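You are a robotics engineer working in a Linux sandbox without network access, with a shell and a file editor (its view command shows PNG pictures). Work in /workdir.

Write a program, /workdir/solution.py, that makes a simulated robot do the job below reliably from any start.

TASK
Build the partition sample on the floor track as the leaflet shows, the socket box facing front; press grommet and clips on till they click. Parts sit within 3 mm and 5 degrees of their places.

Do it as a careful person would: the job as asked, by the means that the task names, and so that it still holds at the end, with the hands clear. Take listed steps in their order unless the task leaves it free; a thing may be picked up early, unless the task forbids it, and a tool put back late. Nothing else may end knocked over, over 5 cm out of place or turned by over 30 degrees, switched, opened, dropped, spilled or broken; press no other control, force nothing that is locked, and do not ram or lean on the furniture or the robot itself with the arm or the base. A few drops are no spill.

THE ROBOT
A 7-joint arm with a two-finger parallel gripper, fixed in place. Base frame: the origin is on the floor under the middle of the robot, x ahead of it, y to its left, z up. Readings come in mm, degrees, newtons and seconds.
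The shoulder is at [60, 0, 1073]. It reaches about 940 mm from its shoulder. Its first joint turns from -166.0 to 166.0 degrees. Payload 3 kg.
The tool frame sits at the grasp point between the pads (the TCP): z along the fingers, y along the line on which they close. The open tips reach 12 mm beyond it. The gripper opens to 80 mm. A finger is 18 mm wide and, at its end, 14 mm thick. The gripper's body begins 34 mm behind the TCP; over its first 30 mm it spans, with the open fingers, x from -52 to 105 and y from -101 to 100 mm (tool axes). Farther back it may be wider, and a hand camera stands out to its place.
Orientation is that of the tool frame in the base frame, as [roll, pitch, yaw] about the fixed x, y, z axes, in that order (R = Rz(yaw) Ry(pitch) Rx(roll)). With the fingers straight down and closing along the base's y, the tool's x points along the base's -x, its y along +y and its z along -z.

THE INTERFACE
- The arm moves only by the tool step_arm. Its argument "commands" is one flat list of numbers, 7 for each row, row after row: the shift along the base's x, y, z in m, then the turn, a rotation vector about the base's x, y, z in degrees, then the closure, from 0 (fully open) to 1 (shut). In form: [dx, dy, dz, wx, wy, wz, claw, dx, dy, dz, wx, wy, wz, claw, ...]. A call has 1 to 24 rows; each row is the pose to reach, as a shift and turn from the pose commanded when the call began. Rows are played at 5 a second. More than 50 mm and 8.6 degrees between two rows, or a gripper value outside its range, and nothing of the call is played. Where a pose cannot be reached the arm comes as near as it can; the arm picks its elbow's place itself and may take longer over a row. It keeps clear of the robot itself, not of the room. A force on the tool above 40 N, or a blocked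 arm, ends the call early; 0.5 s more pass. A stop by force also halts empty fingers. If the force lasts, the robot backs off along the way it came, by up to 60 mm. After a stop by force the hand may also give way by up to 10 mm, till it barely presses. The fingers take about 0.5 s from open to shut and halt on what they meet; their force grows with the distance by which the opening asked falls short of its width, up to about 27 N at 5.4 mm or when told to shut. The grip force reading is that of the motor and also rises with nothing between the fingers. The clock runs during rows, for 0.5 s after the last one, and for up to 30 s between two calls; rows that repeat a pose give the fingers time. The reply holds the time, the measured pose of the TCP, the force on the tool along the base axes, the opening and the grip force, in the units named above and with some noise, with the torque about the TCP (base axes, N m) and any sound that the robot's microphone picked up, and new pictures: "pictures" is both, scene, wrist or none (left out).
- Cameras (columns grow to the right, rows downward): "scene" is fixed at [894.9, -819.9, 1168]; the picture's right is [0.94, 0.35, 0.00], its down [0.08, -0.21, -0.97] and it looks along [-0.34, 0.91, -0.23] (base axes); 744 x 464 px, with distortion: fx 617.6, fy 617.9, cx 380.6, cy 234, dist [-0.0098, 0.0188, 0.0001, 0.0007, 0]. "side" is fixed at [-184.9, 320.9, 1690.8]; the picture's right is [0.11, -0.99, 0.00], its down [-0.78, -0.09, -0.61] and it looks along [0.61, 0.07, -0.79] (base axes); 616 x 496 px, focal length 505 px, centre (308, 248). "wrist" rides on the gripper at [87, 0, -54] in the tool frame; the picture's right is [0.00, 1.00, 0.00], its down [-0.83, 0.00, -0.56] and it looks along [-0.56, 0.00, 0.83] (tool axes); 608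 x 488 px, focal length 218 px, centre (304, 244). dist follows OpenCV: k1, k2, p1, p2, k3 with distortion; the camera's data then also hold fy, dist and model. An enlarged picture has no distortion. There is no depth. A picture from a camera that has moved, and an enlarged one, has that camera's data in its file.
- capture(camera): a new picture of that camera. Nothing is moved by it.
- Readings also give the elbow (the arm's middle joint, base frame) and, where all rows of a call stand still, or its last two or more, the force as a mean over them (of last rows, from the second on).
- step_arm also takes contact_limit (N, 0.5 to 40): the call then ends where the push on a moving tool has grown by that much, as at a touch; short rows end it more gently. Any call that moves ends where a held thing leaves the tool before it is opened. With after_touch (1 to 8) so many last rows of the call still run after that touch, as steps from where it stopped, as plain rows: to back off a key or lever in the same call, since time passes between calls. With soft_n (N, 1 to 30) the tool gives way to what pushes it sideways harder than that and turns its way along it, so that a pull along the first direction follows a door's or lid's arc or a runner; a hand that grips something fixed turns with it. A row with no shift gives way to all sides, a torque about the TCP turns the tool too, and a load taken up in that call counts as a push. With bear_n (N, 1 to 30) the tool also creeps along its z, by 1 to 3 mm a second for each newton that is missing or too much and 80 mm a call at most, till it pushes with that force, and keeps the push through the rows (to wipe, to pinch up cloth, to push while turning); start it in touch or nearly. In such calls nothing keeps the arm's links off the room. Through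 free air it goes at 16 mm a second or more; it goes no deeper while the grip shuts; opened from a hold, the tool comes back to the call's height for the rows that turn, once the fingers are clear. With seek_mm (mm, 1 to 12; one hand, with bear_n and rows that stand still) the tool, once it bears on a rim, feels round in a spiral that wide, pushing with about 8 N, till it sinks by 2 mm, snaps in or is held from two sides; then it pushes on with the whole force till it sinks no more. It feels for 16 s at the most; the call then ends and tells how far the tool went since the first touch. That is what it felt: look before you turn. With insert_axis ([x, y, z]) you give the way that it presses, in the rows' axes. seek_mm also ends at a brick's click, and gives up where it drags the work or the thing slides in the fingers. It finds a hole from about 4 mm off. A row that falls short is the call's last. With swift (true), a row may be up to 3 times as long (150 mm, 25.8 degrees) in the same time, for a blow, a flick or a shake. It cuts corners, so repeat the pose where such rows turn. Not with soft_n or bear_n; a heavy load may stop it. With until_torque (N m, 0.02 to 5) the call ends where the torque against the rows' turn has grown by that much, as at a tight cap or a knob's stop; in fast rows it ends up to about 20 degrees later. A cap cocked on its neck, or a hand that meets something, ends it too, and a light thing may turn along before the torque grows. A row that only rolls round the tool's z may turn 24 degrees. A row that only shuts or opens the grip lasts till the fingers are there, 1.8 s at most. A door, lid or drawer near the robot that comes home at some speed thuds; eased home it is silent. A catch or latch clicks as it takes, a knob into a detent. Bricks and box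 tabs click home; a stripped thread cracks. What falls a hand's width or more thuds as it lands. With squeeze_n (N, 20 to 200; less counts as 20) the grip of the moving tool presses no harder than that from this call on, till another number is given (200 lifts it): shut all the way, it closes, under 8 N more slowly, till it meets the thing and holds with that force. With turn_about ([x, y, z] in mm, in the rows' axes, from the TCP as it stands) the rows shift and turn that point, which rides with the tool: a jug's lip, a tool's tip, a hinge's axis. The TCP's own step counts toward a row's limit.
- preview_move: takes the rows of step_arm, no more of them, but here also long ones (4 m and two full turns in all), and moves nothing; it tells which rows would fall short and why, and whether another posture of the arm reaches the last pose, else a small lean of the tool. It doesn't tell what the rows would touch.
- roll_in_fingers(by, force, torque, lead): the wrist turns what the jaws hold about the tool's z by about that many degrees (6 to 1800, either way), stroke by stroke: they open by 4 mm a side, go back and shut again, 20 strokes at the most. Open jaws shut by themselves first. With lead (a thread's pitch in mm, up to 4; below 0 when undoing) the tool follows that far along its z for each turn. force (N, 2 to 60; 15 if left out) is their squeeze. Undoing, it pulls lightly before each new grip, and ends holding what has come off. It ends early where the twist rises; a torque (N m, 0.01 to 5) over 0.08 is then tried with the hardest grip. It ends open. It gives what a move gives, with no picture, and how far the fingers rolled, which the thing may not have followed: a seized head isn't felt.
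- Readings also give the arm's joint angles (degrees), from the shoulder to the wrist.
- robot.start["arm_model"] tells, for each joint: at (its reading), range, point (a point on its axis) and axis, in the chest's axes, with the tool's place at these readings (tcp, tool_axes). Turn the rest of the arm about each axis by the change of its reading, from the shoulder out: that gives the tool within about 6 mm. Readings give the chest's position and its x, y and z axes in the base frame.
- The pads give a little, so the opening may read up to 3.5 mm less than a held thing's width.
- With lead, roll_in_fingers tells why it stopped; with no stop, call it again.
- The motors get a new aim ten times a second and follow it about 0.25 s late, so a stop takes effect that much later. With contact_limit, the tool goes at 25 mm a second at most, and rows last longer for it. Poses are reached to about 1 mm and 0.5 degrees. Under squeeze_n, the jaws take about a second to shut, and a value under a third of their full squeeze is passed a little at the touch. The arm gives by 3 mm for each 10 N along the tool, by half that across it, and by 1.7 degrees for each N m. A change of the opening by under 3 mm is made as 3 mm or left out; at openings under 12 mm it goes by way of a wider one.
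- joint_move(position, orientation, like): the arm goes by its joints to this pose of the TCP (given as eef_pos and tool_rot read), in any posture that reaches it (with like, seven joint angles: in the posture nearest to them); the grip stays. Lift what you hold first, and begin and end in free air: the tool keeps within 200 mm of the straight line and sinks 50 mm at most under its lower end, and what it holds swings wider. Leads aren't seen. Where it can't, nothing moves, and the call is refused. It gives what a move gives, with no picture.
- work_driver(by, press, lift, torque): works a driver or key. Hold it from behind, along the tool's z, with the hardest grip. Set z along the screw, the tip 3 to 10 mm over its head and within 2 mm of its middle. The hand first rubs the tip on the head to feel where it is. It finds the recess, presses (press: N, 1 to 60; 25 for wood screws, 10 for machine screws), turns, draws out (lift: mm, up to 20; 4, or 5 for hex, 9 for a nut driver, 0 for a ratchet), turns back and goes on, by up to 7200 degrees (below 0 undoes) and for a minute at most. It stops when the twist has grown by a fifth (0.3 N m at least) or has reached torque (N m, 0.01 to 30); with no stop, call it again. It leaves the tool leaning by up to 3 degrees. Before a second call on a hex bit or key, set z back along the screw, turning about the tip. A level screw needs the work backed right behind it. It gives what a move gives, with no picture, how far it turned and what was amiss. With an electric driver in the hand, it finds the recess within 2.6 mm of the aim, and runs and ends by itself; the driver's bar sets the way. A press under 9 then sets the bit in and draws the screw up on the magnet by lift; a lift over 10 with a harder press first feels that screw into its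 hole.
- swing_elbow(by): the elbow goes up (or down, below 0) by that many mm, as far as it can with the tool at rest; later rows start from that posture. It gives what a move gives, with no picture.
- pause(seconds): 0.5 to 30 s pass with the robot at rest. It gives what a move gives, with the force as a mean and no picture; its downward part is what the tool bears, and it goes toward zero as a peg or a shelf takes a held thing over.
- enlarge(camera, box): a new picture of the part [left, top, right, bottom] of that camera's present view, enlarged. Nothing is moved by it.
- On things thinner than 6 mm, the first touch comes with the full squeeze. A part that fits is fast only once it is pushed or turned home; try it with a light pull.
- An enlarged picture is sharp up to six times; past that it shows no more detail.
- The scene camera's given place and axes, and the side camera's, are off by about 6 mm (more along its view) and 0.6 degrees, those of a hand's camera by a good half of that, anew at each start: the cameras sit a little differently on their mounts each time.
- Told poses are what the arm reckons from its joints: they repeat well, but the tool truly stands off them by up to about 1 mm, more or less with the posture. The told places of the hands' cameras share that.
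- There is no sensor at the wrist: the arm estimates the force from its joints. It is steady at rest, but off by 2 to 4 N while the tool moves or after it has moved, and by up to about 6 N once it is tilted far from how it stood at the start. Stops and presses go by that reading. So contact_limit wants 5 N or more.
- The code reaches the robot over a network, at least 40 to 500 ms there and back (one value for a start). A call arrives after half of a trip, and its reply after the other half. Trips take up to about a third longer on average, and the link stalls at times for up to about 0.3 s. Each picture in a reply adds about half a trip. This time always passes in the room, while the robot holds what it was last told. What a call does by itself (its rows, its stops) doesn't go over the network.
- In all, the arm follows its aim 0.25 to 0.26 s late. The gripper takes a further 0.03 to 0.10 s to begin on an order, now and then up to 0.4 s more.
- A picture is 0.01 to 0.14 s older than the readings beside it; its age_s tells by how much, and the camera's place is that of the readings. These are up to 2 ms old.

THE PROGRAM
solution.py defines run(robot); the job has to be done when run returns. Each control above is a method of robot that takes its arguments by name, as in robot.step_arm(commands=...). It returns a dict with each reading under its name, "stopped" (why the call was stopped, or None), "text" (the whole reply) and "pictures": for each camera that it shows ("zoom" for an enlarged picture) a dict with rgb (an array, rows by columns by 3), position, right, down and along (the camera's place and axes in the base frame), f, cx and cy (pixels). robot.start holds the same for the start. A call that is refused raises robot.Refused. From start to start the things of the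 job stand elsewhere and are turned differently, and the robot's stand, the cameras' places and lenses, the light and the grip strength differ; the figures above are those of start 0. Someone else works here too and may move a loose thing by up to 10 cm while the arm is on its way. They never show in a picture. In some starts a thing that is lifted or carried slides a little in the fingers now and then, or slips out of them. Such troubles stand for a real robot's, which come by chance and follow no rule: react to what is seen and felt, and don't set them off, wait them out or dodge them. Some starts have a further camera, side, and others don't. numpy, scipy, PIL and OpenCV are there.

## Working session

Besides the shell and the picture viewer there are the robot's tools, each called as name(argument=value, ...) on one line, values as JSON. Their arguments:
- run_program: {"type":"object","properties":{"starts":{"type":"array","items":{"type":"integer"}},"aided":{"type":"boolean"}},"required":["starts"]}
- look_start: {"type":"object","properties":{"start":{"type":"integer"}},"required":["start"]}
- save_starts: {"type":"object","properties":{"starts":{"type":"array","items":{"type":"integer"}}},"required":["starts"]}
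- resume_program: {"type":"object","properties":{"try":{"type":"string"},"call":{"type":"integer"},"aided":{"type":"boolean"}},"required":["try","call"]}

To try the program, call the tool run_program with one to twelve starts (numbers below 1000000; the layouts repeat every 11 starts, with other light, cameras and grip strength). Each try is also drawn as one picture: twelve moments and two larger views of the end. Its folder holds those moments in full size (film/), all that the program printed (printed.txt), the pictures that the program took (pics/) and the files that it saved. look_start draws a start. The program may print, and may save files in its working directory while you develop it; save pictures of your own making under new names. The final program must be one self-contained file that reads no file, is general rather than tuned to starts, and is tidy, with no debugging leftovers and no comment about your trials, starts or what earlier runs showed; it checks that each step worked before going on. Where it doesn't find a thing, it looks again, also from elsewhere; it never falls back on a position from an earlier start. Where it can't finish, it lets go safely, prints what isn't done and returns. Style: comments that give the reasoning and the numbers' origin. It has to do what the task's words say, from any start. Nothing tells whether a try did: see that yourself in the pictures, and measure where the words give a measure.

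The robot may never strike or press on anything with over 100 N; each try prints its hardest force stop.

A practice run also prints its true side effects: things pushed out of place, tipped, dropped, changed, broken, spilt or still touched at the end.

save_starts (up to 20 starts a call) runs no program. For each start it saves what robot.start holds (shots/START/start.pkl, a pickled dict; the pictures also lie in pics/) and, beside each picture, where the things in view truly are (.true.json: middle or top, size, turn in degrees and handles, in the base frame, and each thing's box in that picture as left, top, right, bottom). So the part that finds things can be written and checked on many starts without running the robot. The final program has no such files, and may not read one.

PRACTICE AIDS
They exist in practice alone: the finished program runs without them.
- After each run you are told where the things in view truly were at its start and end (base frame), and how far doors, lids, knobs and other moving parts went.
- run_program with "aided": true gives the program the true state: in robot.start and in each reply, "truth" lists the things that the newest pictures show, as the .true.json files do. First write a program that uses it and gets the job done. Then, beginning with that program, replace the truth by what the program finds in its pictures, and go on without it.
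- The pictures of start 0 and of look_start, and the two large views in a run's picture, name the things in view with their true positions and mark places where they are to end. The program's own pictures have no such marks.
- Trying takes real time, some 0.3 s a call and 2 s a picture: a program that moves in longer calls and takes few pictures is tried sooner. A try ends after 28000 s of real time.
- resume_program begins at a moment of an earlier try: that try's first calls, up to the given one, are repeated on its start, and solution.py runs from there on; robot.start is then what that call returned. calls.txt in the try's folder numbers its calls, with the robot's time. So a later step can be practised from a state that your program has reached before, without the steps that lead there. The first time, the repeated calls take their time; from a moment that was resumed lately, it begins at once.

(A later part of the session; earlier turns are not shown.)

```bash
cd /workdir && cat src/f_arm.py src/g_moves.py src/g_survey.py
```

```text
# ---------------------------------------------------------------------------
# The arm: its geometry, and the calls that move it.
# ---------------------------------------------------------------------------


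def pointing_down(yaw, lean=0.0):
    """A tool whose camera looks toward yaw; lean above 0 lifts the camera and steepens its view."""
    return turn('z', yaw) @ np.diag([-1.0, 1, -1, 1]) @ turn('y', lean)


class Chain:
    """The joints as the robot describes them; all methods work on many postures at once."""

    def __init__(self, start):
        model = start['arm_model']
        chest = shift(*start['chest position'])
        chest[:3, :3] = np.array(start['chest axes']).T
        self.at = np.array(model['at'])
        self.points = apply(chest, model['point'])
        self.axes = unit(np.array(model['axis']) @ chest[:3, :3].T)
        self.tool = shift(*model['tcp'])
        self.tool[:3, :3] = Rotation.from_matrix(np.array(model['tool_axes']).T).as_matrix()
        self.tool = chest @ self.tool
        self.shoulder = self.points[0]
        # The robot picks its own elbow, so leave it room at every stop. The arm is fully
        # stretched with the fourth joint at 27 degrees.
        self.low, self.high = (np.array(model['range']) + (9, -9)).T
        self.low[3] = 36
        wrist = apply(inv(self.tool), self.points[4])
        self.wrist_aside, self.wrist_back = np.hypot(*wrist[:2]), -wrist[2]
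        self.span = np.linalg.norm(self.forward(self.low[None])[1][0, 4] - self.shoulder)

    def may_reach(self, poses):
        """A quick test that sorts out tool poses whose wrist lies beyond the stretched arm."""
        to = self.shoulder - poses[:, :3, 3] + self.wrist_back * poses[:, :3, 2]
        along = (to * poses[:, :3, 2]).sum(1)
        return np.hypot(np.linalg.norm(np.cross(to, poses[:, :3, 2]), axis=1) - self.wrist_aside, along) < self.span

    def forward(self, joints):
        """The tool's poses, and the joints' points and axes."""
        n = len(joints)
        pose = np.tile(np.eye(4), (n, 1, 1))
        points, axes = np.zeros((n, 7, 3)), np.zeros((n, 7, 3))
        for i, angle in enumerate(np.radians(joints - self.at).T):
            points[:, i] = pose[:, :3, :3] @ self.points[i] + pose[:, :3, 3]
            axes[:, i] = pose[:, :3, :3] @ self.axes[i]
            cross = np.cross(np.eye(3), self.axes[i])
            step = np.tile(np.eye(4), (n, 1, 1))
            step[:, :3, :3] += np.sin(angle)[:, None, None] * cross + (1 - np.cos(angle))[:, None, None] * (cross @ cross)
            step[:, :3, 3] = self.points[i] - step[:, :3, :3] @ self.points[i]
            pose = pose @ step
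        return pose @ self.tool, points, axes

    def solve(self, goals, near=None):
        """Postures with the elbow up for these tool poses, and which of them are reached."""
        goals = np.array(goals)
        if near is None:
            wrist = goals[:, :3, 3] - 200 * goals[:, :3, 2] - self.shoulder
            azimuth = heading(wrist.T)
            roll = (azimuth - heading(goals[:, :3, 1].T) + 90 + 225) % 360 - 225
            joints = np.tile([0.0, 15, 0, 105, 0, 60, 0], (len(goals), 1))
            joints[:, 0], joints[:, 6] = azimuth, roll
        else:
            joints = np.array(np.broadcast_to(near, (len(goals), 7)), float)
        for step in range(45):
            joints = np.clip(joints, self.low, self.high)
            poses, points, axes = self.forward(joints)
            # A radian of turn counts like 300 mm of way.
            error = np.c_[goals[:, :3, 3] - poses[:, :3, 3], 300 * Rotation.from_matrix(
                goals[:, :3, :3] @ poses[:, :3, :3].transpose(0, 2, 1)).as_rotvec()]
            slopes = np.concatenate([np.cross(axes, poses[:, None, :3, 3] - points), 300 * axes], 2)
            ease = np.zeros_like(joints)
            if step < 30:
                ease[:, 2] = -0.3 * joints[:, 2]
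                ease += 0.3 * (np.clip(joints, self.low + 15, self.high - 15) - joints)
            ease = np.radians(ease)
            rest = error - np.einsum('nj,njk->nk', ease, slopes)
            share = np.linalg.solve(slopes.transpose(0, 2, 1) @ slopes + 100 * np.eye(6), rest[..., None])
            change = np.degrees(ease + (slopes @ share)[..., 0])
            joints = joints + change / np.maximum(1, np.abs(change).max(1, keepdims=True) / 25)
        return np.clip(joints, self.low, self.high), np.linalg.norm(error, axis=1) < 1

    def strain(self, joints):
        """0 for an easy posture, about 1 for each joint at its stop."""
        room = np.minimum(joints - self.low, self.high - joints)
        return (np.clip(1 - room / 25, 0, 1) ** 2).sum(-1) + (joints[..., 2] / 60) ** 2 + (joints[..., 4] / 120) ** 2

    def forearm(self, joints):
        """Middles of balls of 58 mm that hold the forearm. It bows out to the side toward the wrist."""
        _, points, axes = self.forward(np.atleast_2d(joints))
        return np.stack([points[:, 4] + share * (points[:, 3] - points[:, 4]) + side * axes[:, 5]
                         for share in (0, 0.15, 0.3, 0.5, 0.75) for side in (-75, 0, 75)], 1)


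class Arm:
    """Moves are given from the measured pose, so a call that stopped short leaves no error behind."""

    def __init__(self, robot):
        self.robot = robot
        self.chain = Chain(robot.start)
        self.mount = Mount()
        self.opening = 80.0
        self.clicks = 0
        self.note(robot.start)
        self.lens = robot.start['pictures']['wrist']
        self.seat = inv(self.pose) @ camera_of(self.lens)

    def note(self, reply):
        self.pose = shift(*reply['eef_pos'])
        self.pose[:3, :3] = Rotation.from_euler('xyz', reply['tool_rot'], degrees=True).as_matrix()
        self.joints = np.array(reply['joint angles'])
        self.width, self.squeeze = reply['width'], reply['grasp_force']
        self.force, self.torque = np.array(reply['wrist_force']), np.array(reply['ft_torque'])
        self.stopped = reply['stopped']
        self.text = reply['text']
        self.clicks += any(word in str(reply.get('heard')) for word in ('snap', 'click'))
        trace('reply', {k: v for k, v in reply.items() if k not in KNOWN and v})  # DEV
        return reply

    def follow(self, poses, **options):
        """Plays these tool poses as rows; False if the robot stopped on the way."""
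        poses = list(poses)
        while poses:
            rows, start = [], self.pose
            for pose in poses[:24]:
                rows += list((pose[:3, 3] - start[:3, 3]) / 1000)
                rows += list(Rotation.from_matrix(pose[:3, :3] @ start[:3, :3].T).as_rotvec(degrees=True))
                rows.append(1 - self.opening / 80)
            poses = poses[24:]
            self.note(self.robot.step_arm(commands=[float(v) for v in rows], **options))
            if self.stopped or 'out of reach' in self.text:
                return False
        return True

    def line(self, goal, step=25.0, **options):
        """Goes straight to a pose, by step mm a row."""
        way, angle = apart(self.pose, goal)
        n = int(max(way / step, angle / min(6, step))) + 1
        return self.follow([between(self.pose, goal, (i + 1) / n) for i in range(n)], **options)

    def feel(self, goal, step=4.0, limit=8.0):
        """Goes straight to a pose unless it touches something. The force reading wanders by 4 N."""
        return self.line(goal, step, contact_limit=limit)

    def lift_elbow(self):
        """The robot lets its elbow sink sideways as the wrist turns, which costs reach."""
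        if abs(self.joints[2]) > 25:
            self.note(self.robot.swing_elbow(by=200))

    def settle(self, goal, within=0.2):
        """Takes out the last half millimetre that a move leaves."""
        for _ in range(3):
            way, angle = apart(self.pose, goal)
            if (way < within and angle < 0.15) or not self.line(goal):
                break

    def grip(self, opening):
        self.opening = float(np.clip(opening, 0, 80))
        self.follow([self.pose] * 3)

    def rest(self):
        """Lets the arm come to rest and returns the mean force on it."""
        self.note(self.robot.pause(seconds=0.5))
        return self.force

    def imagine(self, tool, width=None):
        """The view that the hand camera would have from a tool pose, without a picture."""
        camera = tool @ self.seat
        picture = dict(self.lens, position=camera[:3, 3], right=camera[:3, 0], down=camera[:3, 1], along=camera[:3, 2])
        return View(picture, self.mount, tool, self.width if width is None else width)

    def photo(self, points=None):
        """A picture by the hand camera, enlarged to these points or else whole."""
        rows, columns = self.lens['rgb'].shape[:2]
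        size = np.array([columns, rows])
        low, span = np.zeros(2), size
        if points is not None:
            pixels = np.clip(self.imagine(self.pose).project(points)[0], 0, size)
            # Enlarging is sharp up to six times; the margin covers the camera's seat.
            span = size * np.clip(((np.ptp(pixels, axis=0) + 14) / size).max(), 1 / 6, 1)
            low = np.clip((pixels.min(0) + pixels.max(0) - span) / 2, 0, size - span)
        reply = self.robot.enlarge(camera='wrist', box=[int(v) for v in np.r_[low, low + span]])
        view = View(reply['pictures']['zoom'], self.mount, self.pose, self.width)
        keep(view, reply)  # DEV
        return view


# ---------------------------------------------------------------------------
# Moving about the bench without touching anything.
# ---------------------------------------------------------------------------

BENCH = 740.0            # a workbench's usual height; it is measured with the floor track
SHELF = 8.0              # the rack and the holder carry their parts this high over the bench
# The robot's own column, and the mast on the back corner of its stand.
STAND = Thing(Shape([drum(105, (740, 1170), 60, 0), drum(30, (740, 1800), -165, 170)]), np.eye(4))


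class Trouble(Exception):
    """A step that didn't work out; the job looks again and goes on from what it sees."""


def straight(start, end, step):
    n = int(apart(start, end)[0] / step) + 1
    return [between(start, end, (i + 1) / n) for i in range(n)]


class Mover:
    """Knows what stands on the bench and takes the hand, and what it holds, round it."""

    def __init__(self, robot):
        self.arm = Arm(robot)
        self.chain = self.arm.chain
        self.bench = BENCH
        self.tallest = LEAFLET.shape.high[2] + 15        # how high a thing may stand of which nothing is known
        self.fixtures = []       # the floor track, the leaflet, the rack and the holder
        self.parts = []
        self.held = None

    def things(self, but=()):
        return [t for t in self.fixtures + self.parts if t is not self.held and t not in but]

    def moving(self, tool):
        """The hand and its load with the tool at this pose."""
        return hand_at(tool, self.arm.width) + ([Thing(self.held.shape, tool @ self.held.pose)] if self.held else [])

    def arm_room(self, joints, things):
        """The gap between the forearm and these things or the bench."""
        balls = self.chain.forearm(joints).reshape(-1, 3)
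        gaps = [t.shape.gap(apply(inv(t.pose), balls)).min() for t in things]
        return min(gaps + [balls[:, 2].min() - self.bench]) - 58

    def room(self, poses, joints, enough=25.0):
        """The smallest gap along a way. Loose things may have been moved since they were
        seen, so all that moves should also stay over the tallest of them."""
        things = self.things()
        least = min(enough, self.arm_room(joints, things))
        for pose in poses:
            moving = self.moving(pose)
            least = min(clearance(moving, things + [STAND], least), max(lowest(moving) - self.bench - self.tallest + 15, 8))
        return least

    def sweep(self, start, end, joints, end_joints):
        """Tool poses along which the joints turn evenly; that way the wrist unwinds as it must."""
        poses = self.chain.forward(np.linspace(joints, end_joints, 100))[0]
        # Rows of 32 mm or 7 degrees at most, shorter at both ends so that the load isn't jerked.
        steps = [max(way / 32, angle / 7, 1e-6) for way, angle in map(apart, poses[:-1], poses[1:])]
        done = np.r_[0, np.cumsum(steps)]
        n = int(done[-1]) + 3
        pace = np.minimum(1, np.minimum(np.arange(1, n + 1), np.arange(n, 0, -1)) / 3)
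        shares = np.interp(np.cumsum(pace) / pace.sum() * done[-1], done, np.linspace(0, 1, 100))
        joints = joints + np.outer(shares, end_joints - joints)
        # The model is a millimetre off; blend that out so that both ends are exact.
        first, last = inv(poses[0]) @ start, inv(poses[-1]) @ end
        poses = self.chain.forward(joints)[0]
        return [pose @ between(first, last, share) for pose, share in zip(poses, shares)], joints

    def raised(self, pose, height, near=None):
        """A pose over the given one at which all that moves is this high over the bench, and its
        posture. It is drawn toward the robot, or away from it, if the arm needs that."""
        inward = unit((self.chain.shoulder - pose[:3, 3]) * (1, 1, 0))
        rise = max(0, self.bench + height - lowest(self.moving(pose)))
        poses = [shift(*inward * way) @ shift(z=rise) @ pose for way in (0, 15, 30, 60, 120, 200, -40)]
        joints, reached = self.chain.solve(poses, near)
        for i in np.flatnonzero(reached):
            return poses[i], joints[i]
        return None

    def way(self, goal, joints, height):
        """Straight up to a height, across, and straight down: the room that it leaves and its three legs."""
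        arm = self.arm
        start = self.raised(arm.pose, height, arm.joints) if height else (arm.pose, arm.joints)
        end = self.raised(goal, height) if height else (goal, joints)
        if not start or not end:
            return -1, None
        up, down = straight(arm.pose, start[0], 20), straight(end[0], goal, 20)
        across, postures = self.sweep(start[0], end[0], start[1], end[1])
        things = self.things() + [STAND]
        if height and min(clearance(self.moving(pose), things, 2) for pose in up + down[:-1]) < 0:
            return -1, None
        return self.room(across, postures), (up, across, down)

    def travel(self, goal):
        """Takes the tool to a pose in free air by the lowest way that is clear. Where the
        robot can't follow that way, it goes on by another one."""
        arm = self.arm
        joints, reached = self.chain.solve([goal])
        heights = [0, 165, 215, 290, 370] if reached[0] else []
        for _ in range(3):
            best = -1, None, None
            for height in heights:
                room, legs = self.way(goal, joints[0], height)
                if room > best[0] + 2:
                    best = room, legs, height
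                if room >= 24:
                    break
            if best[0] < 3:
                break
            up, across, down = best[1]
            heights.remove(best[2])
            if arm.follow(up + across):
                arm.lift_elbow()
                if len(down) > 1 or apart(arm.pose, goal)[0] > 1.5:
                    arm.follow(down)
            trace('travel', len(up), len(across), len(down), 'room %.0f' % best[0], arm.joints)  # DEV
            if arm.stopped:
                raise Trouble('the arm was stopped on its way')
            if max(apart(arm.pose, goal)) < 4:
                return
        raise Trouble('there is no way to a pose')

    def rise(self, height):
        """Goes straight up till all that moves is this high over the bench, or as far as the arm can."""
        way = self.bench + height - lowest(self.moving(self.arm.pose))
        top = self.raised(self.arm.pose, height, self.arm.joints)
        if way > 1:
            self.arm.line(top[0] if top else shift(z=way) @ self.arm.pose, 12)

    def facing(self, target, yaw, lean, distance):
        """The tool pose that has target 14 degrees above the picture's middle, well clear of the fingers."""
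        pose = pointing_down(yaw, lean)
        return shift(*target - apply(pose @ self.arm.seat, distance * unit(np.array([0, -0.25, 1])))) @ pose

    def turn_to(self, target, yaw, lean, distance):
        """Brings the camera to face target, as near to this yaw and lean as is easy; False if it can't."""
        tries = np.array(list(itertools.product(range(-180, 180, 15), range(-30, 41, 10), (1, 1.3))))
        poses = [self.facing(target, yaw + turned, leant, distance * farther) for turned, leant, farther in tries]
        joints, reached = self.chain.solve(poses)
        cost = np.abs(tries[:, 0]) / 45 + np.abs(tries[:, 1] - lean) / 12 + 4 * tries[:, 2] + self.chain.strain(joints)
        good = (i for i in np.argsort(cost) if reached[i] and self.room([poses[i]], joints[i]) >= 24)
        for i in itertools.islice(good, 0, 12, 4):
            with contextlib.suppress(Trouble):
                self.travel(poses[i])
                self.arm.rest()
                return True
        return False


# ---------------------------------------------------------------------------
# Looking over the bench, at first and whenever something isn't where it was.
# ---------------------------------------------------------------------------

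FIELD = 660.0, 350.0     # how far along and across the floor track parts are looked for: the whole bench
# How the kit comes laid out, the plainest parts first. Any other way of lying is tried after these.
LAID_OUT = {GREEN: shift(z=SHELF), PINK: shift(z=SHELF), HEAD: np.eye(4), WOOL: np.eye(4), BOX: np.eye(4),
            CONDUIT: shift(z=SHELF), STUD: np.eye(4), CLIP: CLIP.resting(turn('y', 90)), GROMMET: np.eye(4)}


def outline(*things, margin=8.0):
    """Points that a picture of these things has to take in."""
    return np.vstack([apply(t.pose, block(*zip(t.shape.low - margin, t.shape.high + margin))) for t in things])


class Surveyor(Mover):

    def __init__(self, robot):
        super().__init__(robot)
        self.base = self.home = None     # the floor track, and its pose as first measured
        self.built = {}                  # the parts that are in, by the name of their place
        self.lost = []                   # the kinds of the parts that are missing, and where they were last
        self.trodden = np.zeros((0, 3))  # points at which things have stood on the bench

    def loose(self):
        return [part for part in self.parts if part is not self.held and part not in self.built.values()]

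    def look(self, target, points, sides):
        """Pictures of these points. Each side is a turn from the way that the arm reaches, a lean and a distance."""
        outward = heading(target - self.chain.shoulder)
        return [self.arm.photo(points) for turned, lean, distance in sides
                if self.turn_to(target, outward + turned, lean, distance)]

    def sweep_bench(self, turned=0.0):
        """Pictures in a zigzag along the bench, so that each spot is seen from several places."""
        views, floor = [], self.floor()
        back = floor[:3, 1] * np.sign(floor[:3, 1] @ (floor[:3, 3] - self.chain.shoulder))
        for k, along in enumerate(np.linspace(-430, 430, 6)):
            target = apply(floor, (along, 0, PLATE)) + 60 * (-1) ** k * back
            if self.turn_to(target, heading(back) + turned * (-1) ** k, (20, 0)[k % 2], 440):
                views.append(self.arm.photo(apply(floor, block((along - 200, along + 200), both(240), (0, 120)))))
        return views

    def floor(self):
        return self.base.pose @ shift(z=-PLATE)

    def find_track(self):
        """The fixed camera is aimed at the work, so the search begins on its axis."""
        scene = camera_of(self.arm.robot.start['pictures']['scene'])
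        aim = scene[:3, 3] + scene[:3, 2] * (BENCH + 110 - scene[2, 3]) / scene[2, 2] - self.chain.shoulder
        for swing, reach in [(0, np.clip(np.hypot(*aim[:2]), 400, 700))] + [(a, 520) for a in (25, -25, 60, -60, 100, -100)]:
            spot = shift(*self.chain.shoulder[:2], BENCH) @ turn('z', heading(aim) + swing) @ shift(reach)
            views = self.look(spot[:3, 3], None, [(0, 0, 480)])
            for base in hunt(BASE, [shift(z=PLATE)], views, [], spot, (450, 450)):
                if worth(base, views, []) > 0.55:
                    return base, views
        raise Trouble('the floor track was not found')

    def survey(self):
        """Finds the floor track, the leaflet and all the parts, and calibrates the hand camera; returns its views."""
        arm = self.arm
        arm.opening = 0.0                # shut fingers hide the least
        self.base, views = self.find_track()
        self.fixtures.append(self.base)
        views += self.sweep_bench()
        arm.mount.tint = np.median(np.vstack([view.image[::8, ::8].reshape(-1, 3) for view in views]), axis=0)
        calibrate(self.base, views, [], arm.mount)
        for more in (0, 50):
            views += self.sweep_bench(more) if more else []
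            leaflet = hunt(LEAFLET, [np.eye(4)], views, self.fixtures, self.floor(), (FIELD[0], FIELD[1] + 100))[:1]
            if leaflet:
                break
        self.fixtures += leaflet
        self.tallest = SHELF + GREEN.shape.high[2]
        # Views from all round, near and far, tell the camera's shift from its turn.
        views += self.look(self.base.pose[:3, 3], outline(self.base), [
            (0, -20, 330), (-90, 35, 260), (-90, -20, 420), (90, -20, 330), (90, 35, 420), (0, 30, 260)])
        calibrate(self.base, views, self.fixtures, arm.mount)
        turn_to_front(self.base, views, self.fixtures)
        self.home, self.bench = self.base.pose, self.floor()[2, 3]
        trace('calibrated', self.home[:3, 3], heading(self.home[:3, 0]), six(twist(arm.mount.six)), agreement(self.base, views))  # DEV
        for sheet in leaflet:
            seat(sheet, views, self.fixtures, 12)
        for kind, rest in LAID_OUT.items():
            wanted = sum(place.kind is kind for place in PLACES)
            missing = wanted - self.gather(kind, wanted, [rest], views, self.floor(), FIELD)
            self.lost += [(kind, None)] * missing
        self.trodden = np.vstack([apply(thing.pose, thing.shape.corners) for thing in self.things()
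                                  if thing.shape not in (GREEN.shape, PINK.shape)])
        return views

    def gather(self, kind, wanted, rests, views, floor, half):
        """Takes up to wanted parts that the views show into the list of known things; returns how many."""
        count = 0
        for part in hunt(kind, rests, views, self.things(), floor, half, wanted):
            if count < wanted and self.inspect(part, views):
                count += 1
                self.parts.append(part)
                if lowest([part]) > self.bench + SHELF / 2:
                    self.note_support(part, views)
                trace('found', kind.name, part.middle, heading(part.pose[:3, 0]), part.pose[2, :3])  # DEV
        return count

    def inspect(self, part, views):
        """Looks closer, from side after side, till it is clear that a part is there and which way round."""
        others, close = self.things(), []
        for turned in (0, 70, -70, 140, None):
            lead = turn_right_way(part, views + close, others) if part.kind is not PINK else np.inf
            score = worth(part, close or views, others)
            trace('inspect', part.kind.name, '%.2f lead %.1f' % (score, lead), [v.number for v in close])  # DEV
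            if score > SURE and lead > 2 or turned is None or len(close) > 1 and lead > 2:
                return score > DOUBTFUL + 0.05
            close += self.look(part.middle, outline(part, margin=20), [(turned, -5, 270)])
            seat(part, views + close, others)

    def note_support(self, part, views):
        """A board stands in the rack, the conduit in its holder; the hand has to keep off these too."""
        if part.kind is CONDUIT:
            spot = shift(*part.middle[:2], self.bench)
            self.fixtures += hunt(HOLDER, [np.eye(4)], views, self.fixtures, spot, (6, 6))[:1]
        elif part.kind in (GREEN, PINK):
            self.fixtures.append(Thing(RACK, part.pose))
        if part.kind is PINK and part.pose[:3, 0] @ self.home[:3, 0] < 0:
            part.pose = part.pose @ HALF_Z       # it looks the same both ways; leave it as it stands

    def forget(self, part):
        """The part no longer counts as built in."""
        self.built = {name: other for name, other in self.built.items() if other is not part}

    def lose(self, part):
        self.lost.append((part.kind, apply(self.arm.pose, part.middle) if part.held else part.middle))
        self.parts.remove(part)
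        self.forget(part)
        if part is self.held:
            self.held = None

    def review(self, views):
        """Checks that the loose parts in these views still stand where they did; False if one doesn't."""
        others, still = self.things(), True
        for part in self.loose():
            seen = agreement(part, views, others, 1.0)
            if seen.count > max(40, 0.5 * seen.offered, 0.2 * len(part.shape.marks)) and seen.share < DOUBTFUL:
                seat(part, views, others, 6)
                trace('review', part.kind.name, seen, worth(part, views, others), [v.number for v in views])  # DEV
                if worth(part, views, others) < DOUBTFUL + 0.05:
                    self.lose(part)
                    still = False
        return still

    def find_lost(self):
        """Looks for each missing part near where it was, and then over the whole bench."""
        while self.lost:
            kind, last = self.lost[0]
            rests = [kind.resting(rest) for rest in kind.rests] + [LAID_OUT[kind]] * (kind in (GREEN, PINK, CONDUIT))
            views, found = [], False
            if last is not None:
                spot = shift(*last[:2], self.bench)
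                views = self.look(spot[:3, 3], apply(spot, drum(200, (0, 130))), [(0, 20, 400), (60, -5, 400), (-60, -5, 400)])
                self.review(views)
                found = self.gather(kind, 1, rests, views, spot, (220, 220))
            if not found:
                views += self.sweep_bench(50)
                self.review(views)
                found = self.gather(kind, 1, rests, views, self.floor(), FIELD)
            if not found:
                raise Trouble('the %s was not found' % kind.name)
            self.lost.pop(0)
```

```bash
cd /workdir && cat src/h_grasp.py src/j_job.py src/z_dev.py
```

```text
# ---------------------------------------------------------------------------
# Choosing a grasp that suits both where a part is and where it is to go.
# ---------------------------------------------------------------------------

SPARE = 16.0             # the fingers come down this much wider than the part
LET_GO = 7.0             # and open by this much to let go of it
STAND_OFF = 14.0         # the last look at a part is taken with the fingertips this far from it
# The hand's underside for a part between the fingers: from x, to x, and its z, with 3 mm to spare.
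UNDERSIDE = (-24, 24, -31), (-56, -22, -39), (71, 116, -45), (-49, 49, -105)

Grasps = collections.namedtuple('Grasps', 'pose width depth touch size cost')
Plan = collections.namedtuple('Plan', 'cost grasp width depth goal number')


def pinch_grasps(shape, pinch, axes):
    """Slides the pads over a pinch's faces, from every direction."""
    cell = max(0.75, np.sqrt(np.ptp(pinch.xs) * np.ptp(pinch.zs)) / 45)
    xs, zs = (np.linspace(*span, 2 * int(np.ptp(span) / cell) + 1)[1::2] for span in (pinch.xs, pinch.zs))
    face = block(xs, [0], zs)
    cell_area = np.ptp(pinch.xs) * np.ptp(pinch.zs) / len(face)
    for lean, flip in itertools.product(range(0, 360, 10 if pinch.round else 5), (0, 180)):
        tool = pointing_down(flip, lean)
        seen, body = apply(inv(tool), face), apply(inv(axes @ tool), shape.skeleton)
        beside = body[(np.abs(body[:, 1]) > pinch.width / 2 + 1) & (np.abs(body[:, 1]) < pinch.width / 2 + 34)]
        low, high = seen[:, 0].min(), seen[:, 0].max()
        for x in np.linspace(low, high, 2 * (3 if pinch.round else 13) + 1)[1:-1]:
            strip = seen[np.abs(seen[:, 0] - x) < 9]
            deepest = min([beside[np.abs(beside[:, 0] - x) < 11.2, 2].min(initial=np.inf) - 14]
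                          + [body[(body[:, 0] > x + a) & (body[:, 0] < x + b), 2].min(initial=np.inf) - z
                             for a, b, z in UNDERSIDE])
            for depth in (7, 9.5, 12, 16, 22):
                z = strip[:, 2].min() - cell / 2 + depth - 12
                under = strip[np.abs(strip[:, 2] - z - 3) < 9]
                if z > deepest or len(under) * cell_area < 45:
                    continue
                touch = under.mean(0)
                size = np.linalg.norm(under - touch, axis=1).mean()
                # Prefer much of the pad in touch, about its middle, and a reserve for sliding.
                cost = (pinch.cost + 120 / (len(under) * cell_area) + 8 / depth
                        + ((touch[0] - x) / 4) ** 2 + ((touch[2] - z - 3) / 7) ** 2)
                yield axes @ tool @ shift(x, 0, z), pinch.width, depth, apply(axes @ tool, touch), size, cost


@functools.lru_cache(maxsize=None)
def grasps_of(kind):
    """All the ways to pinch a kind of part, in its own frame."""
    found = [grasp for pinch in kind.pinches for spin in (range(0, 180, 15) if pinch.round and kind is BOX else [0])
             for grasp in pinch_grasps(kind.shape, pinch, turn('z', spin) @ pinch.axes)]
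    return Grasps(*map(np.array, zip(*found)))


# A few points on the hand's underside, and on a fingertip whose pad lies at y = 0.
PROBES = np.vstack([PALM.skeleton, CAMERA.skeleton])
PROBES = PROBES[np.unique((PROBES / 22).round(), axis=0, return_index=True)[1]]
PROBES = PROBES[PROBES[:, 2] > -130]
TIP = block(both(9), (0, 14), [12])


class Relief:
    """The heights of things on a 3 mm grid: a rough test of very many poses of the hand at once."""

    def __init__(self, things, bench):
        corners = [apply(thing.pose, thing.shape.corners) for thing in things]
        self.low = np.vstack(corners).min(0)[:2] - 9
        self.heights = np.zeros(self.cells(np.vstack(corners)).max(0) + 4)
        for thing, points in zip(things, corners):
            (left, near), (right, far) = self.cells(points).min(0), self.cells(points).max(0) + 1
            grid = block(self.low[0] + 3 * np.arange(left, right), self.low[1] + 3 * np.arange(near, far), [bench])
            back, sky = inv(thing.pose), 1e6
            share = thing.shape.cut(apply(back, (*thing.middle[:2], bench + sky)), apply(back, grid), 0.5)
            patch = self.heights[left:right, near:far]
            np.maximum(patch, (bench + sky * (1 - np.minimum(share, 2))).reshape(patch.shape), out=patch)

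    def cells(self, points):
        return np.round((points[..., :2] - self.low) / 3).astype(int)

    def clear(self, tools, openings):
        tips = [(TIP + openings[:, None, None] * (0, 0.5, 0)) * (1, side, 1) for side in both(1)]
        points = np.concatenate(tips + [np.broadcast_to(PROBES, (len(tools),) + PROBES.shape)], axis=1)
        points = points @ tools[:, :3, :3].transpose(0, 2, 1) + tools[:, None, :3, 3]
        cells = np.clip(self.cells(points), 0, np.array(self.heights.shape) - 1)
        return (points[..., 2] > self.heights[cells[..., 0], cells[..., 1]]).all(1)


class Planner(Surveyor):

    def __init__(self, robot):
        super().__init__(robot)
        self.shunned = []        # tool poses at which something went wrong; the next try is to differ

    def on_bench(self, kind, turned, x=0.0, y=0.0):
        return shift(x, y, self.bench) @ kind.resting(turned)

    def awkwardness(self, kind, grasps, pose):
        """For each grasp, how bad it is with the part at this pose; inf if the hand would meet the bench."""
        up = pose[2] @ grasps.pose                  # the tool's axes' heights, and its own
        tilt = np.degrees(np.arccos(np.clip(-up[:, 2], -1, 1)))
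        body = (up[:, :3] @ np.vstack([PALM.corners, CAMERA.corners]).T).min(1)
        tips = 12 * up[:, 2] - 9 * np.abs(up[:, 0]) - (grasps.width / 2 + SPARE / 2 + 14) * np.abs(up[:, 1])
        spare = up[:, 3] - self.bench + np.minimum(body - 1.5, tips)
        lever = np.linalg.norm(np.cross(grasps.touch - kind.shape.middle, pose[2, :3]), axis=1)
        cost = (tilt / 25) ** 2 + 0.2 * kind.heft * lever / grasps.size + np.maximum(0, 4 - spare) / 4
        return np.where((tilt < 62) & (spare > 1.5), cost, np.inf)

    def rated(self, kind, grasps, poses, wider, relief):
        """The awkwardness of every grasp at each of these poses; inf where it is plainly out of reach or blocked."""
        known, costs = {}, np.full((len(poses), len(grasps.pose)), np.inf)
        for row, pose in zip(costs, poses):
            key = pose[2].round(2).tobytes()
            if key not in known:
                known[key] = self.awkwardness(kind, grasps, pose)
            some = np.flatnonzero(known[key] < np.inf)
            some = some[self.chain.may_reach(pose @ grasps.pose[some])]
            some = some[relief.clear(pose @ grasps.pose[some], np.minimum(80, grasps.width[some] + wider))]
            row[some] = known[key][some]
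        return costs

    def best_tool(self, tools, costs, width, depth, rise, things, margin=1.0):
        """Of these tool poses, the one that the hand can best come to, leave, and rise from
        by rise mm, with margin mm to spare: its cost and its number."""
        tried = np.flatnonzero(costs < np.inf)
        best = np.inf, None
        if not len(tried):
            return best
        joints, reached = self.chain.solve(np.vstack([tools[tried], shift(z=rise) @ tools[tried]]))
        joints = joints.reshape(2, -1, 7)
        costs = np.where(reached.reshape(2, -1).all(0), costs[tried] + 0.4 * self.chain.strain(joints).sum(0), np.inf)
        for failed in self.shunned:
            costs += [8 * np.exp(-np.sum((np.array(apart(failed, tool)) / 20) ** 2)) for tool in tools[tried]]
        for n in np.argsort(costs):
            if costs[n] + 0.3 >= best[0]:
                break
            tool = tools[tried[n]]
            back = tool @ shift(z=-depth - STAND_OFF)
            ways = [tool, between(tool, back, 0.5)] + [shift(z=z) @ back for z in (0, 30, 60, 90)]
            least = min(10.0, self.arm_room(joints[:, n], things) - 10)
            for pose in ways + [shift(z=z) @ tool for z in range(20, int(rise), 20)]:
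                least = clearance(hand_at(pose, width), things + [STAND], least) if least >= margin else least
            if least >= margin:
                best = min(best, (costs[n] + 3 / (least - margin + 1), tried[n]), key=lambda option: option[0])
        return best

    def plan(self, part, things, goals, entry=10.0):
        """The best grasp for bringing part, among things, to one of the goals from entry mm above it."""
        kind, grasps, relief = part.kind, grasps_of(part.kind), Relief(things, self.bench)
        starts, goals = part.pose @ np.array(kind.twins), np.array(goals)
        taking = self.rated(kind, grasps, starts, SPARE, relief)
        some = taking.min(0) < np.inf
        grasps, taking = Grasps(*(field[some] for field in grasps)), taking[:, some]
        putting = 1.5 * self.rated(kind, grasps, goals, LET_GO, relief)
        bound = grasps.cost + taking.min(0) + putting.min(0) + 0.6
        best, tries = None, collections.Counter()
        for i in np.argsort(bound):
            if bound[i] >= (best.cost if best else np.inf) or sum(tries.values()) >= (40 if best else 250):
                break
            pose, width, depth = grasps.pose[i], grasps.width[i], grasps.depth[i]
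            # Grasps from one direction and near each other mostly fare alike.
            family = tuple(np.r_[pose[:3, :3].ravel() * 20, pose[:3, 3] / 25].round())
            if tries[family] >= 3:
                continue
            tries[family] += 1
            take, s = self.best_tool(starts @ pose, taking[:, i], min(80, width + SPARE), depth, 35, things)
            if s is not None:
                put, g = self.best_tool(goals @ pose, putting[:, i], width + LET_GO, depth, entry + 30, things)
                if grasps.cost[i] + take + put < (best.cost if best else np.inf):
                    twin = kind.twins[s]
                    best = Plan(grasps.cost[i] + take + put, twin @ pose, width, depth, goals[g] @ inv(twin), g)
        return best

    def spots(self, part, things):
        """Free places on the bench, the roomiest and handiest first. The bench is known
        to lie under all that is inside the outline of what has stood on it."""
        outline = ConvexHull(self.trodden[:, :2]).equations
        low, high = self.trodden.min(0), self.trodden.max(0)
        grid = block(np.arange(low[0], high[0], 20), np.arange(low[1], high[1], 20), [self.bench + 10])
        inside = -(grid[:, :2] @ outline[:, :2].T + outline[:, 2]).max(1)
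        room = np.min([t.shape.gap(apply(inv(t.pose), grid)) for t in things], axis=0)
        reach = np.linalg.norm((grid - self.chain.shoulder)[:, :2], axis=1)
        worth = np.minimum(room, 190) - 0.3 * np.abs(reach - 540) - np.maximum(0, part.shape.radius + 20 - inside)
        worth[(room < part.shape.radius + 12) | (inside < 0.6 * part.shape.radius)] = -np.inf
        found = []
        for i in np.argsort(-worth):
            if worth[i] > -np.inf and all(np.linalg.norm(grid[i, :2] - other) > 70 for other in found):
                found.append(grid[i, :2])
        return found[:2]

    def stages(self, kind, goals):
        """The ways in which a part can lie on the bench: how many carries each is from the goals, the
        turn, and the turns from which it can be let go. A clip rocks onto its legs from a lean of
        25 degrees (its middle of mass is 24 mm over feet 22 mm long), so 12 are safe."""
        leans = [np.eye(4)] + [turn(axis, a) for axis in 'xy' for a in both(12) if kind in (CLIP, GROMMET)]
        left = [(rest, [lean @ rest for lean in leans]) for rest in kind.lies]
        grasps, found = grasps_of(kind), []
        useful = np.any([(goal @ grasps.pose)[:, 2, 2] < -np.cos(np.radians(35)) for goal in goals], axis=0)
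        for carries in (1, 2, 3):
            next_to = [stage for stage in left
                       if (useful & (self.awkwardness(kind, grasps, self.on_bench(kind, stage[0])) < np.inf)).any()]
            left = [stage for stage in left if not any(stage is other for other in next_to)]
            for rest, releases in next_to:
                found.append((carries, rest, releases))
                for release in releases:
                    useful = useful | (self.awkwardness(kind, grasps, self.on_bench(kind, release)) < np.inf)
        return found

    def detour(self, part, things, goals, entry, most):
        """The first carry of a way that sets part down, so many times at most, and takes it anew:
        its plan and where the part will lie."""
        kind = part.kind
        spots = self.spots(part, things)
        for carries, rest, releases in self.stages(kind, goals):
            places = [(spot, turn('z', yaw)) for spot in spots for yaw in range(0, 360, 30)]
            for _ in range(4 if places and carries <= most else 0):
                stops = [self.on_bench(kind, yaw @ release, *spot) for spot, yaw in places for release in releases]
                plan = self.plan(part, things, stops)
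                if not plan:
                    break
                spot, yaw = places.pop(plan.number // len(releases))
                there = Part(kind, self.on_bench(kind, yaw @ rest, *spot) @ inv(stops[plan.number]) @ plan.goal)
                if (self.plan(there, things, goals, entry) if carries == 1
                        else self.detour(there, things, goals, entry, carries - 1)):
                    return plan, there.pose
        return None


# ---------------------------------------------------------------------------
# The job.
# ---------------------------------------------------------------------------

PATIENCE = 10            # troubles at one step of the leaflet before giving up


class Builder(Handler):

    def done(self, place):
        return place.name in self.built and (not place.clicks or place.name in self.clicked)

    def carry(self, part, plan, lies):
        trace('detour', part.kind.name, 'cost %.1f' % plan.cost, plan.width, plan.depth, plan.grasp[:3, 3])  # DEV
        self.take(part, plan)
        self.set_down(plan.goal, lies)

    def move_aside(self, part):
        """Sets a part that is in the way on a free spot; False if it can't be taken."""
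        things = self.things([part])
        goals = [self.on_bench(part.kind, turn('z', yaw) @ rest, *spot) for spot in self.spots(part, self.things())
                 for rest in part.kind.rests for yaw in range(0, 360, 45)]
        plan = self.plan(part, things, goals) if goals and part.kind not in (GREEN, PINK) else None
        if plan:
            self.carry(part, plan, plan.goal)
        return bool(plan)

    def fetch(self, place):
        """Takes a part for this place. One that lies the wrong way is first set down so
        that it can be taken well; if that won't do, a neighbour has to make room."""
        goals = self.goals(place)
        for part in self.loose():
            if self.in_sample(part) and part.kind is not place.kind:
                self.move_aside(part)
        for most in (3, 2, 1, 0):
            parts = [part for part in self.loose() if part.kind is place.kind]
            parts = [part for part in parts if self.in_sample(part)] or parts
            plans = [(self.plan(part, self.things([part]), goals, place.entry), part) for part in parts]
            plans = [pair for pair in plans if pair[0]]
            if plans:
                plan, part = min(plans, key=lambda pair: pair[0].cost)
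                trace('plan', place.name, 'cost %.1f' % plan.cost, plan.width, plan.depth, plan.grasp[:3, 3])  # DEV
                return self.take(part, plan)
            detours = ((part, self.detour(part, self.things([part]), goals, place.entry, carries))
                       for carries in range(1, most + 1) for part in parts)
            part, detour = next((pair for pair in detours if pair[1]), (None, None))
            if not detour:
                break
            self.carry(part, *detour)
        gaps = [(clearance([part], parts, 130), part) for part in self.loose() if part not in parts]
        any(self.move_aside(part) for gap, part in sorted(gaps, key=lambda pair: pair[0]) if gap < 130)
        raise Trouble('there was no way to take the %s' % place.kind.name)

    def mend(self, place):
        """A part that sits too high is pressed down lightly; one that is still off is put in anew,
        twice at the most and if it can be taken at all."""
        name = place.name
        if not self.sits(name) and self.offset(name)[0][2] > 1.5:
            self.press(name, 1.5, 8)
        for _ in range(2):
            part = self.built[name]
            plan = not self.sits(name) and self.plan(part, self.things([part]), self.goals(place), place.entry)
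            if plan:
                self.take(part, plan)
                self.put(place)

    def work(self, place):
        """One step of the leaflet."""
        trace('=====', place.name)  # DEV
        name = place.name
        if name not in self.built:
            self.fetch(place)
            self.put(place)
        if not place.clicks:
            self.mend(place)
        # The robot stops a push at 40 N. Only a brisker one carries on to the 45 N that a fit may take.
        for step in (2, 7):
            if not self.done(place):
                self.press(name, step, 45)
        trace('offset', name, *self.offset(name))  # DEV
        if not self.done(place):
            self.forget(self.built[name])        # so that it is put on anew
            raise Trouble('it did not click')

    def recover(self):
        """Gets the hand clear and empty, and finds what has gone missing."""
        if self.held and not self.holding():
            self.lose(self.held)
        self.rise(self.tallest + 20)
        if self.held:
            self.check_hold(self.still_photo(self.held))
            self.park()
        self.find_lost()

    def build(self):
        views = self.survey()
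        with contextlib.suppress(Trouble):
            self.feel_height(views)
        troubles, upset = collections.Counter(), bool(self.lost)
        while not all(map(self.done, PLACES)):
            place = next(place for place in PLACES if not self.done(place))
            try:
                if upset:
                    self.recover()
                upset = False
                self.work(place)
            except Trouble as trouble:
                print('%s: %s' % (place.name, trouble))
                trace('TROUBLE', trouble, self.arm.stopped)  # DEV
                troubles[place.name] += 1
                if troubles[place.name] == PATIENCE:
                    return
                if self.aim is not None and not self.lost:
                    self.shunned.append(self.aim)
                upset, self.aim = True, None

    def withdraw(self):
        """Leaves the hand empty and clear of everything."""
        arm = self.arm
        if self.held and self.holding():
            with contextlib.suppress(Trouble):
                self.park()
        if self.held:
            arm.feel(shift(z=self.bench - lowest(self.moving(arm.pose))) @ arm.pose, limit=6)
            self.let_go(arm.pose @ self.held.pose)
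        self.rise(280)


def run(robot):
    builder = Builder(robot)
    try:
        builder.build()
    except (Trouble, robot.Refused) as trouble:
        print('stopped: %s' % trouble)
    with contextlib.suppress(robot.Refused):
        builder.withdraw()
    for place in PLACES:
        if not builder.done(place):
            print('not done: %s' % place.name)
        elif not builder.sits(place.name):
            print('may be off its place: %s' % place.name)
    trace('cpu', time.process_time())  # DEV


import pickle, time  # DEV
KNOWN = {'text', 'time_s', 'eef_pos', 'tool_rot', 'wrist_force', 'ft_torque', 'width', 'grasp_force', 'joint angles', 'elbow', 'chest position', 'chest axes', 'pictures', 'truth', 'arm_model', 'mean force', "joints allow a turn about the tool's z of"}  # DEV
KEPT = []; TRACE = 'trace.txt'  # DEV
np.set_printoptions(precision=2, suppress=True, linewidth=170)  # DEV
def trace(*a):  # DEV
    if a[0] != 'reply' or a[1]: print(*a, file=open(TRACE, 'a'))  # DEV
def keep(view, reply):  # DEV
    KEPT.append(1); view.number = len(KEPT)  # DEV
    pic = dict(reply['pictures']['zoom']); pic['rgb'] = cv2.imencode('.png', pic['rgb'])[1]  # DEV
    with open('views.pkl', 'ab') as f: pickle.dump((pic, view.tool, view.width, view.mount.six.copy() if view.mount else None, reply.get('truth')), f)  # DEV
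def truth_parts(truth):  # DEV
    K = {'steel': STUD, 'wool': WOOL, 'blue': BOX, 'head': HEAD, 'white': CONDUIT, 'green': GREEN, 'pink': PINK, 'black': GROMMET, 'orange': CLIP}  # DEV
    out = []  # DEV
    for t in truth:  # DEV
        if t['name'].split()[0] not in K: continue  # DEV
        k = K[t['name'].split()[0]]; P = shift(*t['centre'][:2], t['foot_top_z'][0] - 0.5) @ turn('z', t['yaw'])  # DEV
        if k is CLIP and t['tilt'] > 45: P = P @ shift(z=11) @ turn('y', 90) @ shift(0, 0, -15.5)  # DEV
        out.append(Part(k, P))  # DEV
    return out  # DEV
def six(T): return untwist(T) * [1, 1, 1, 57.3, 57.3, 57.3]  # DEV
```

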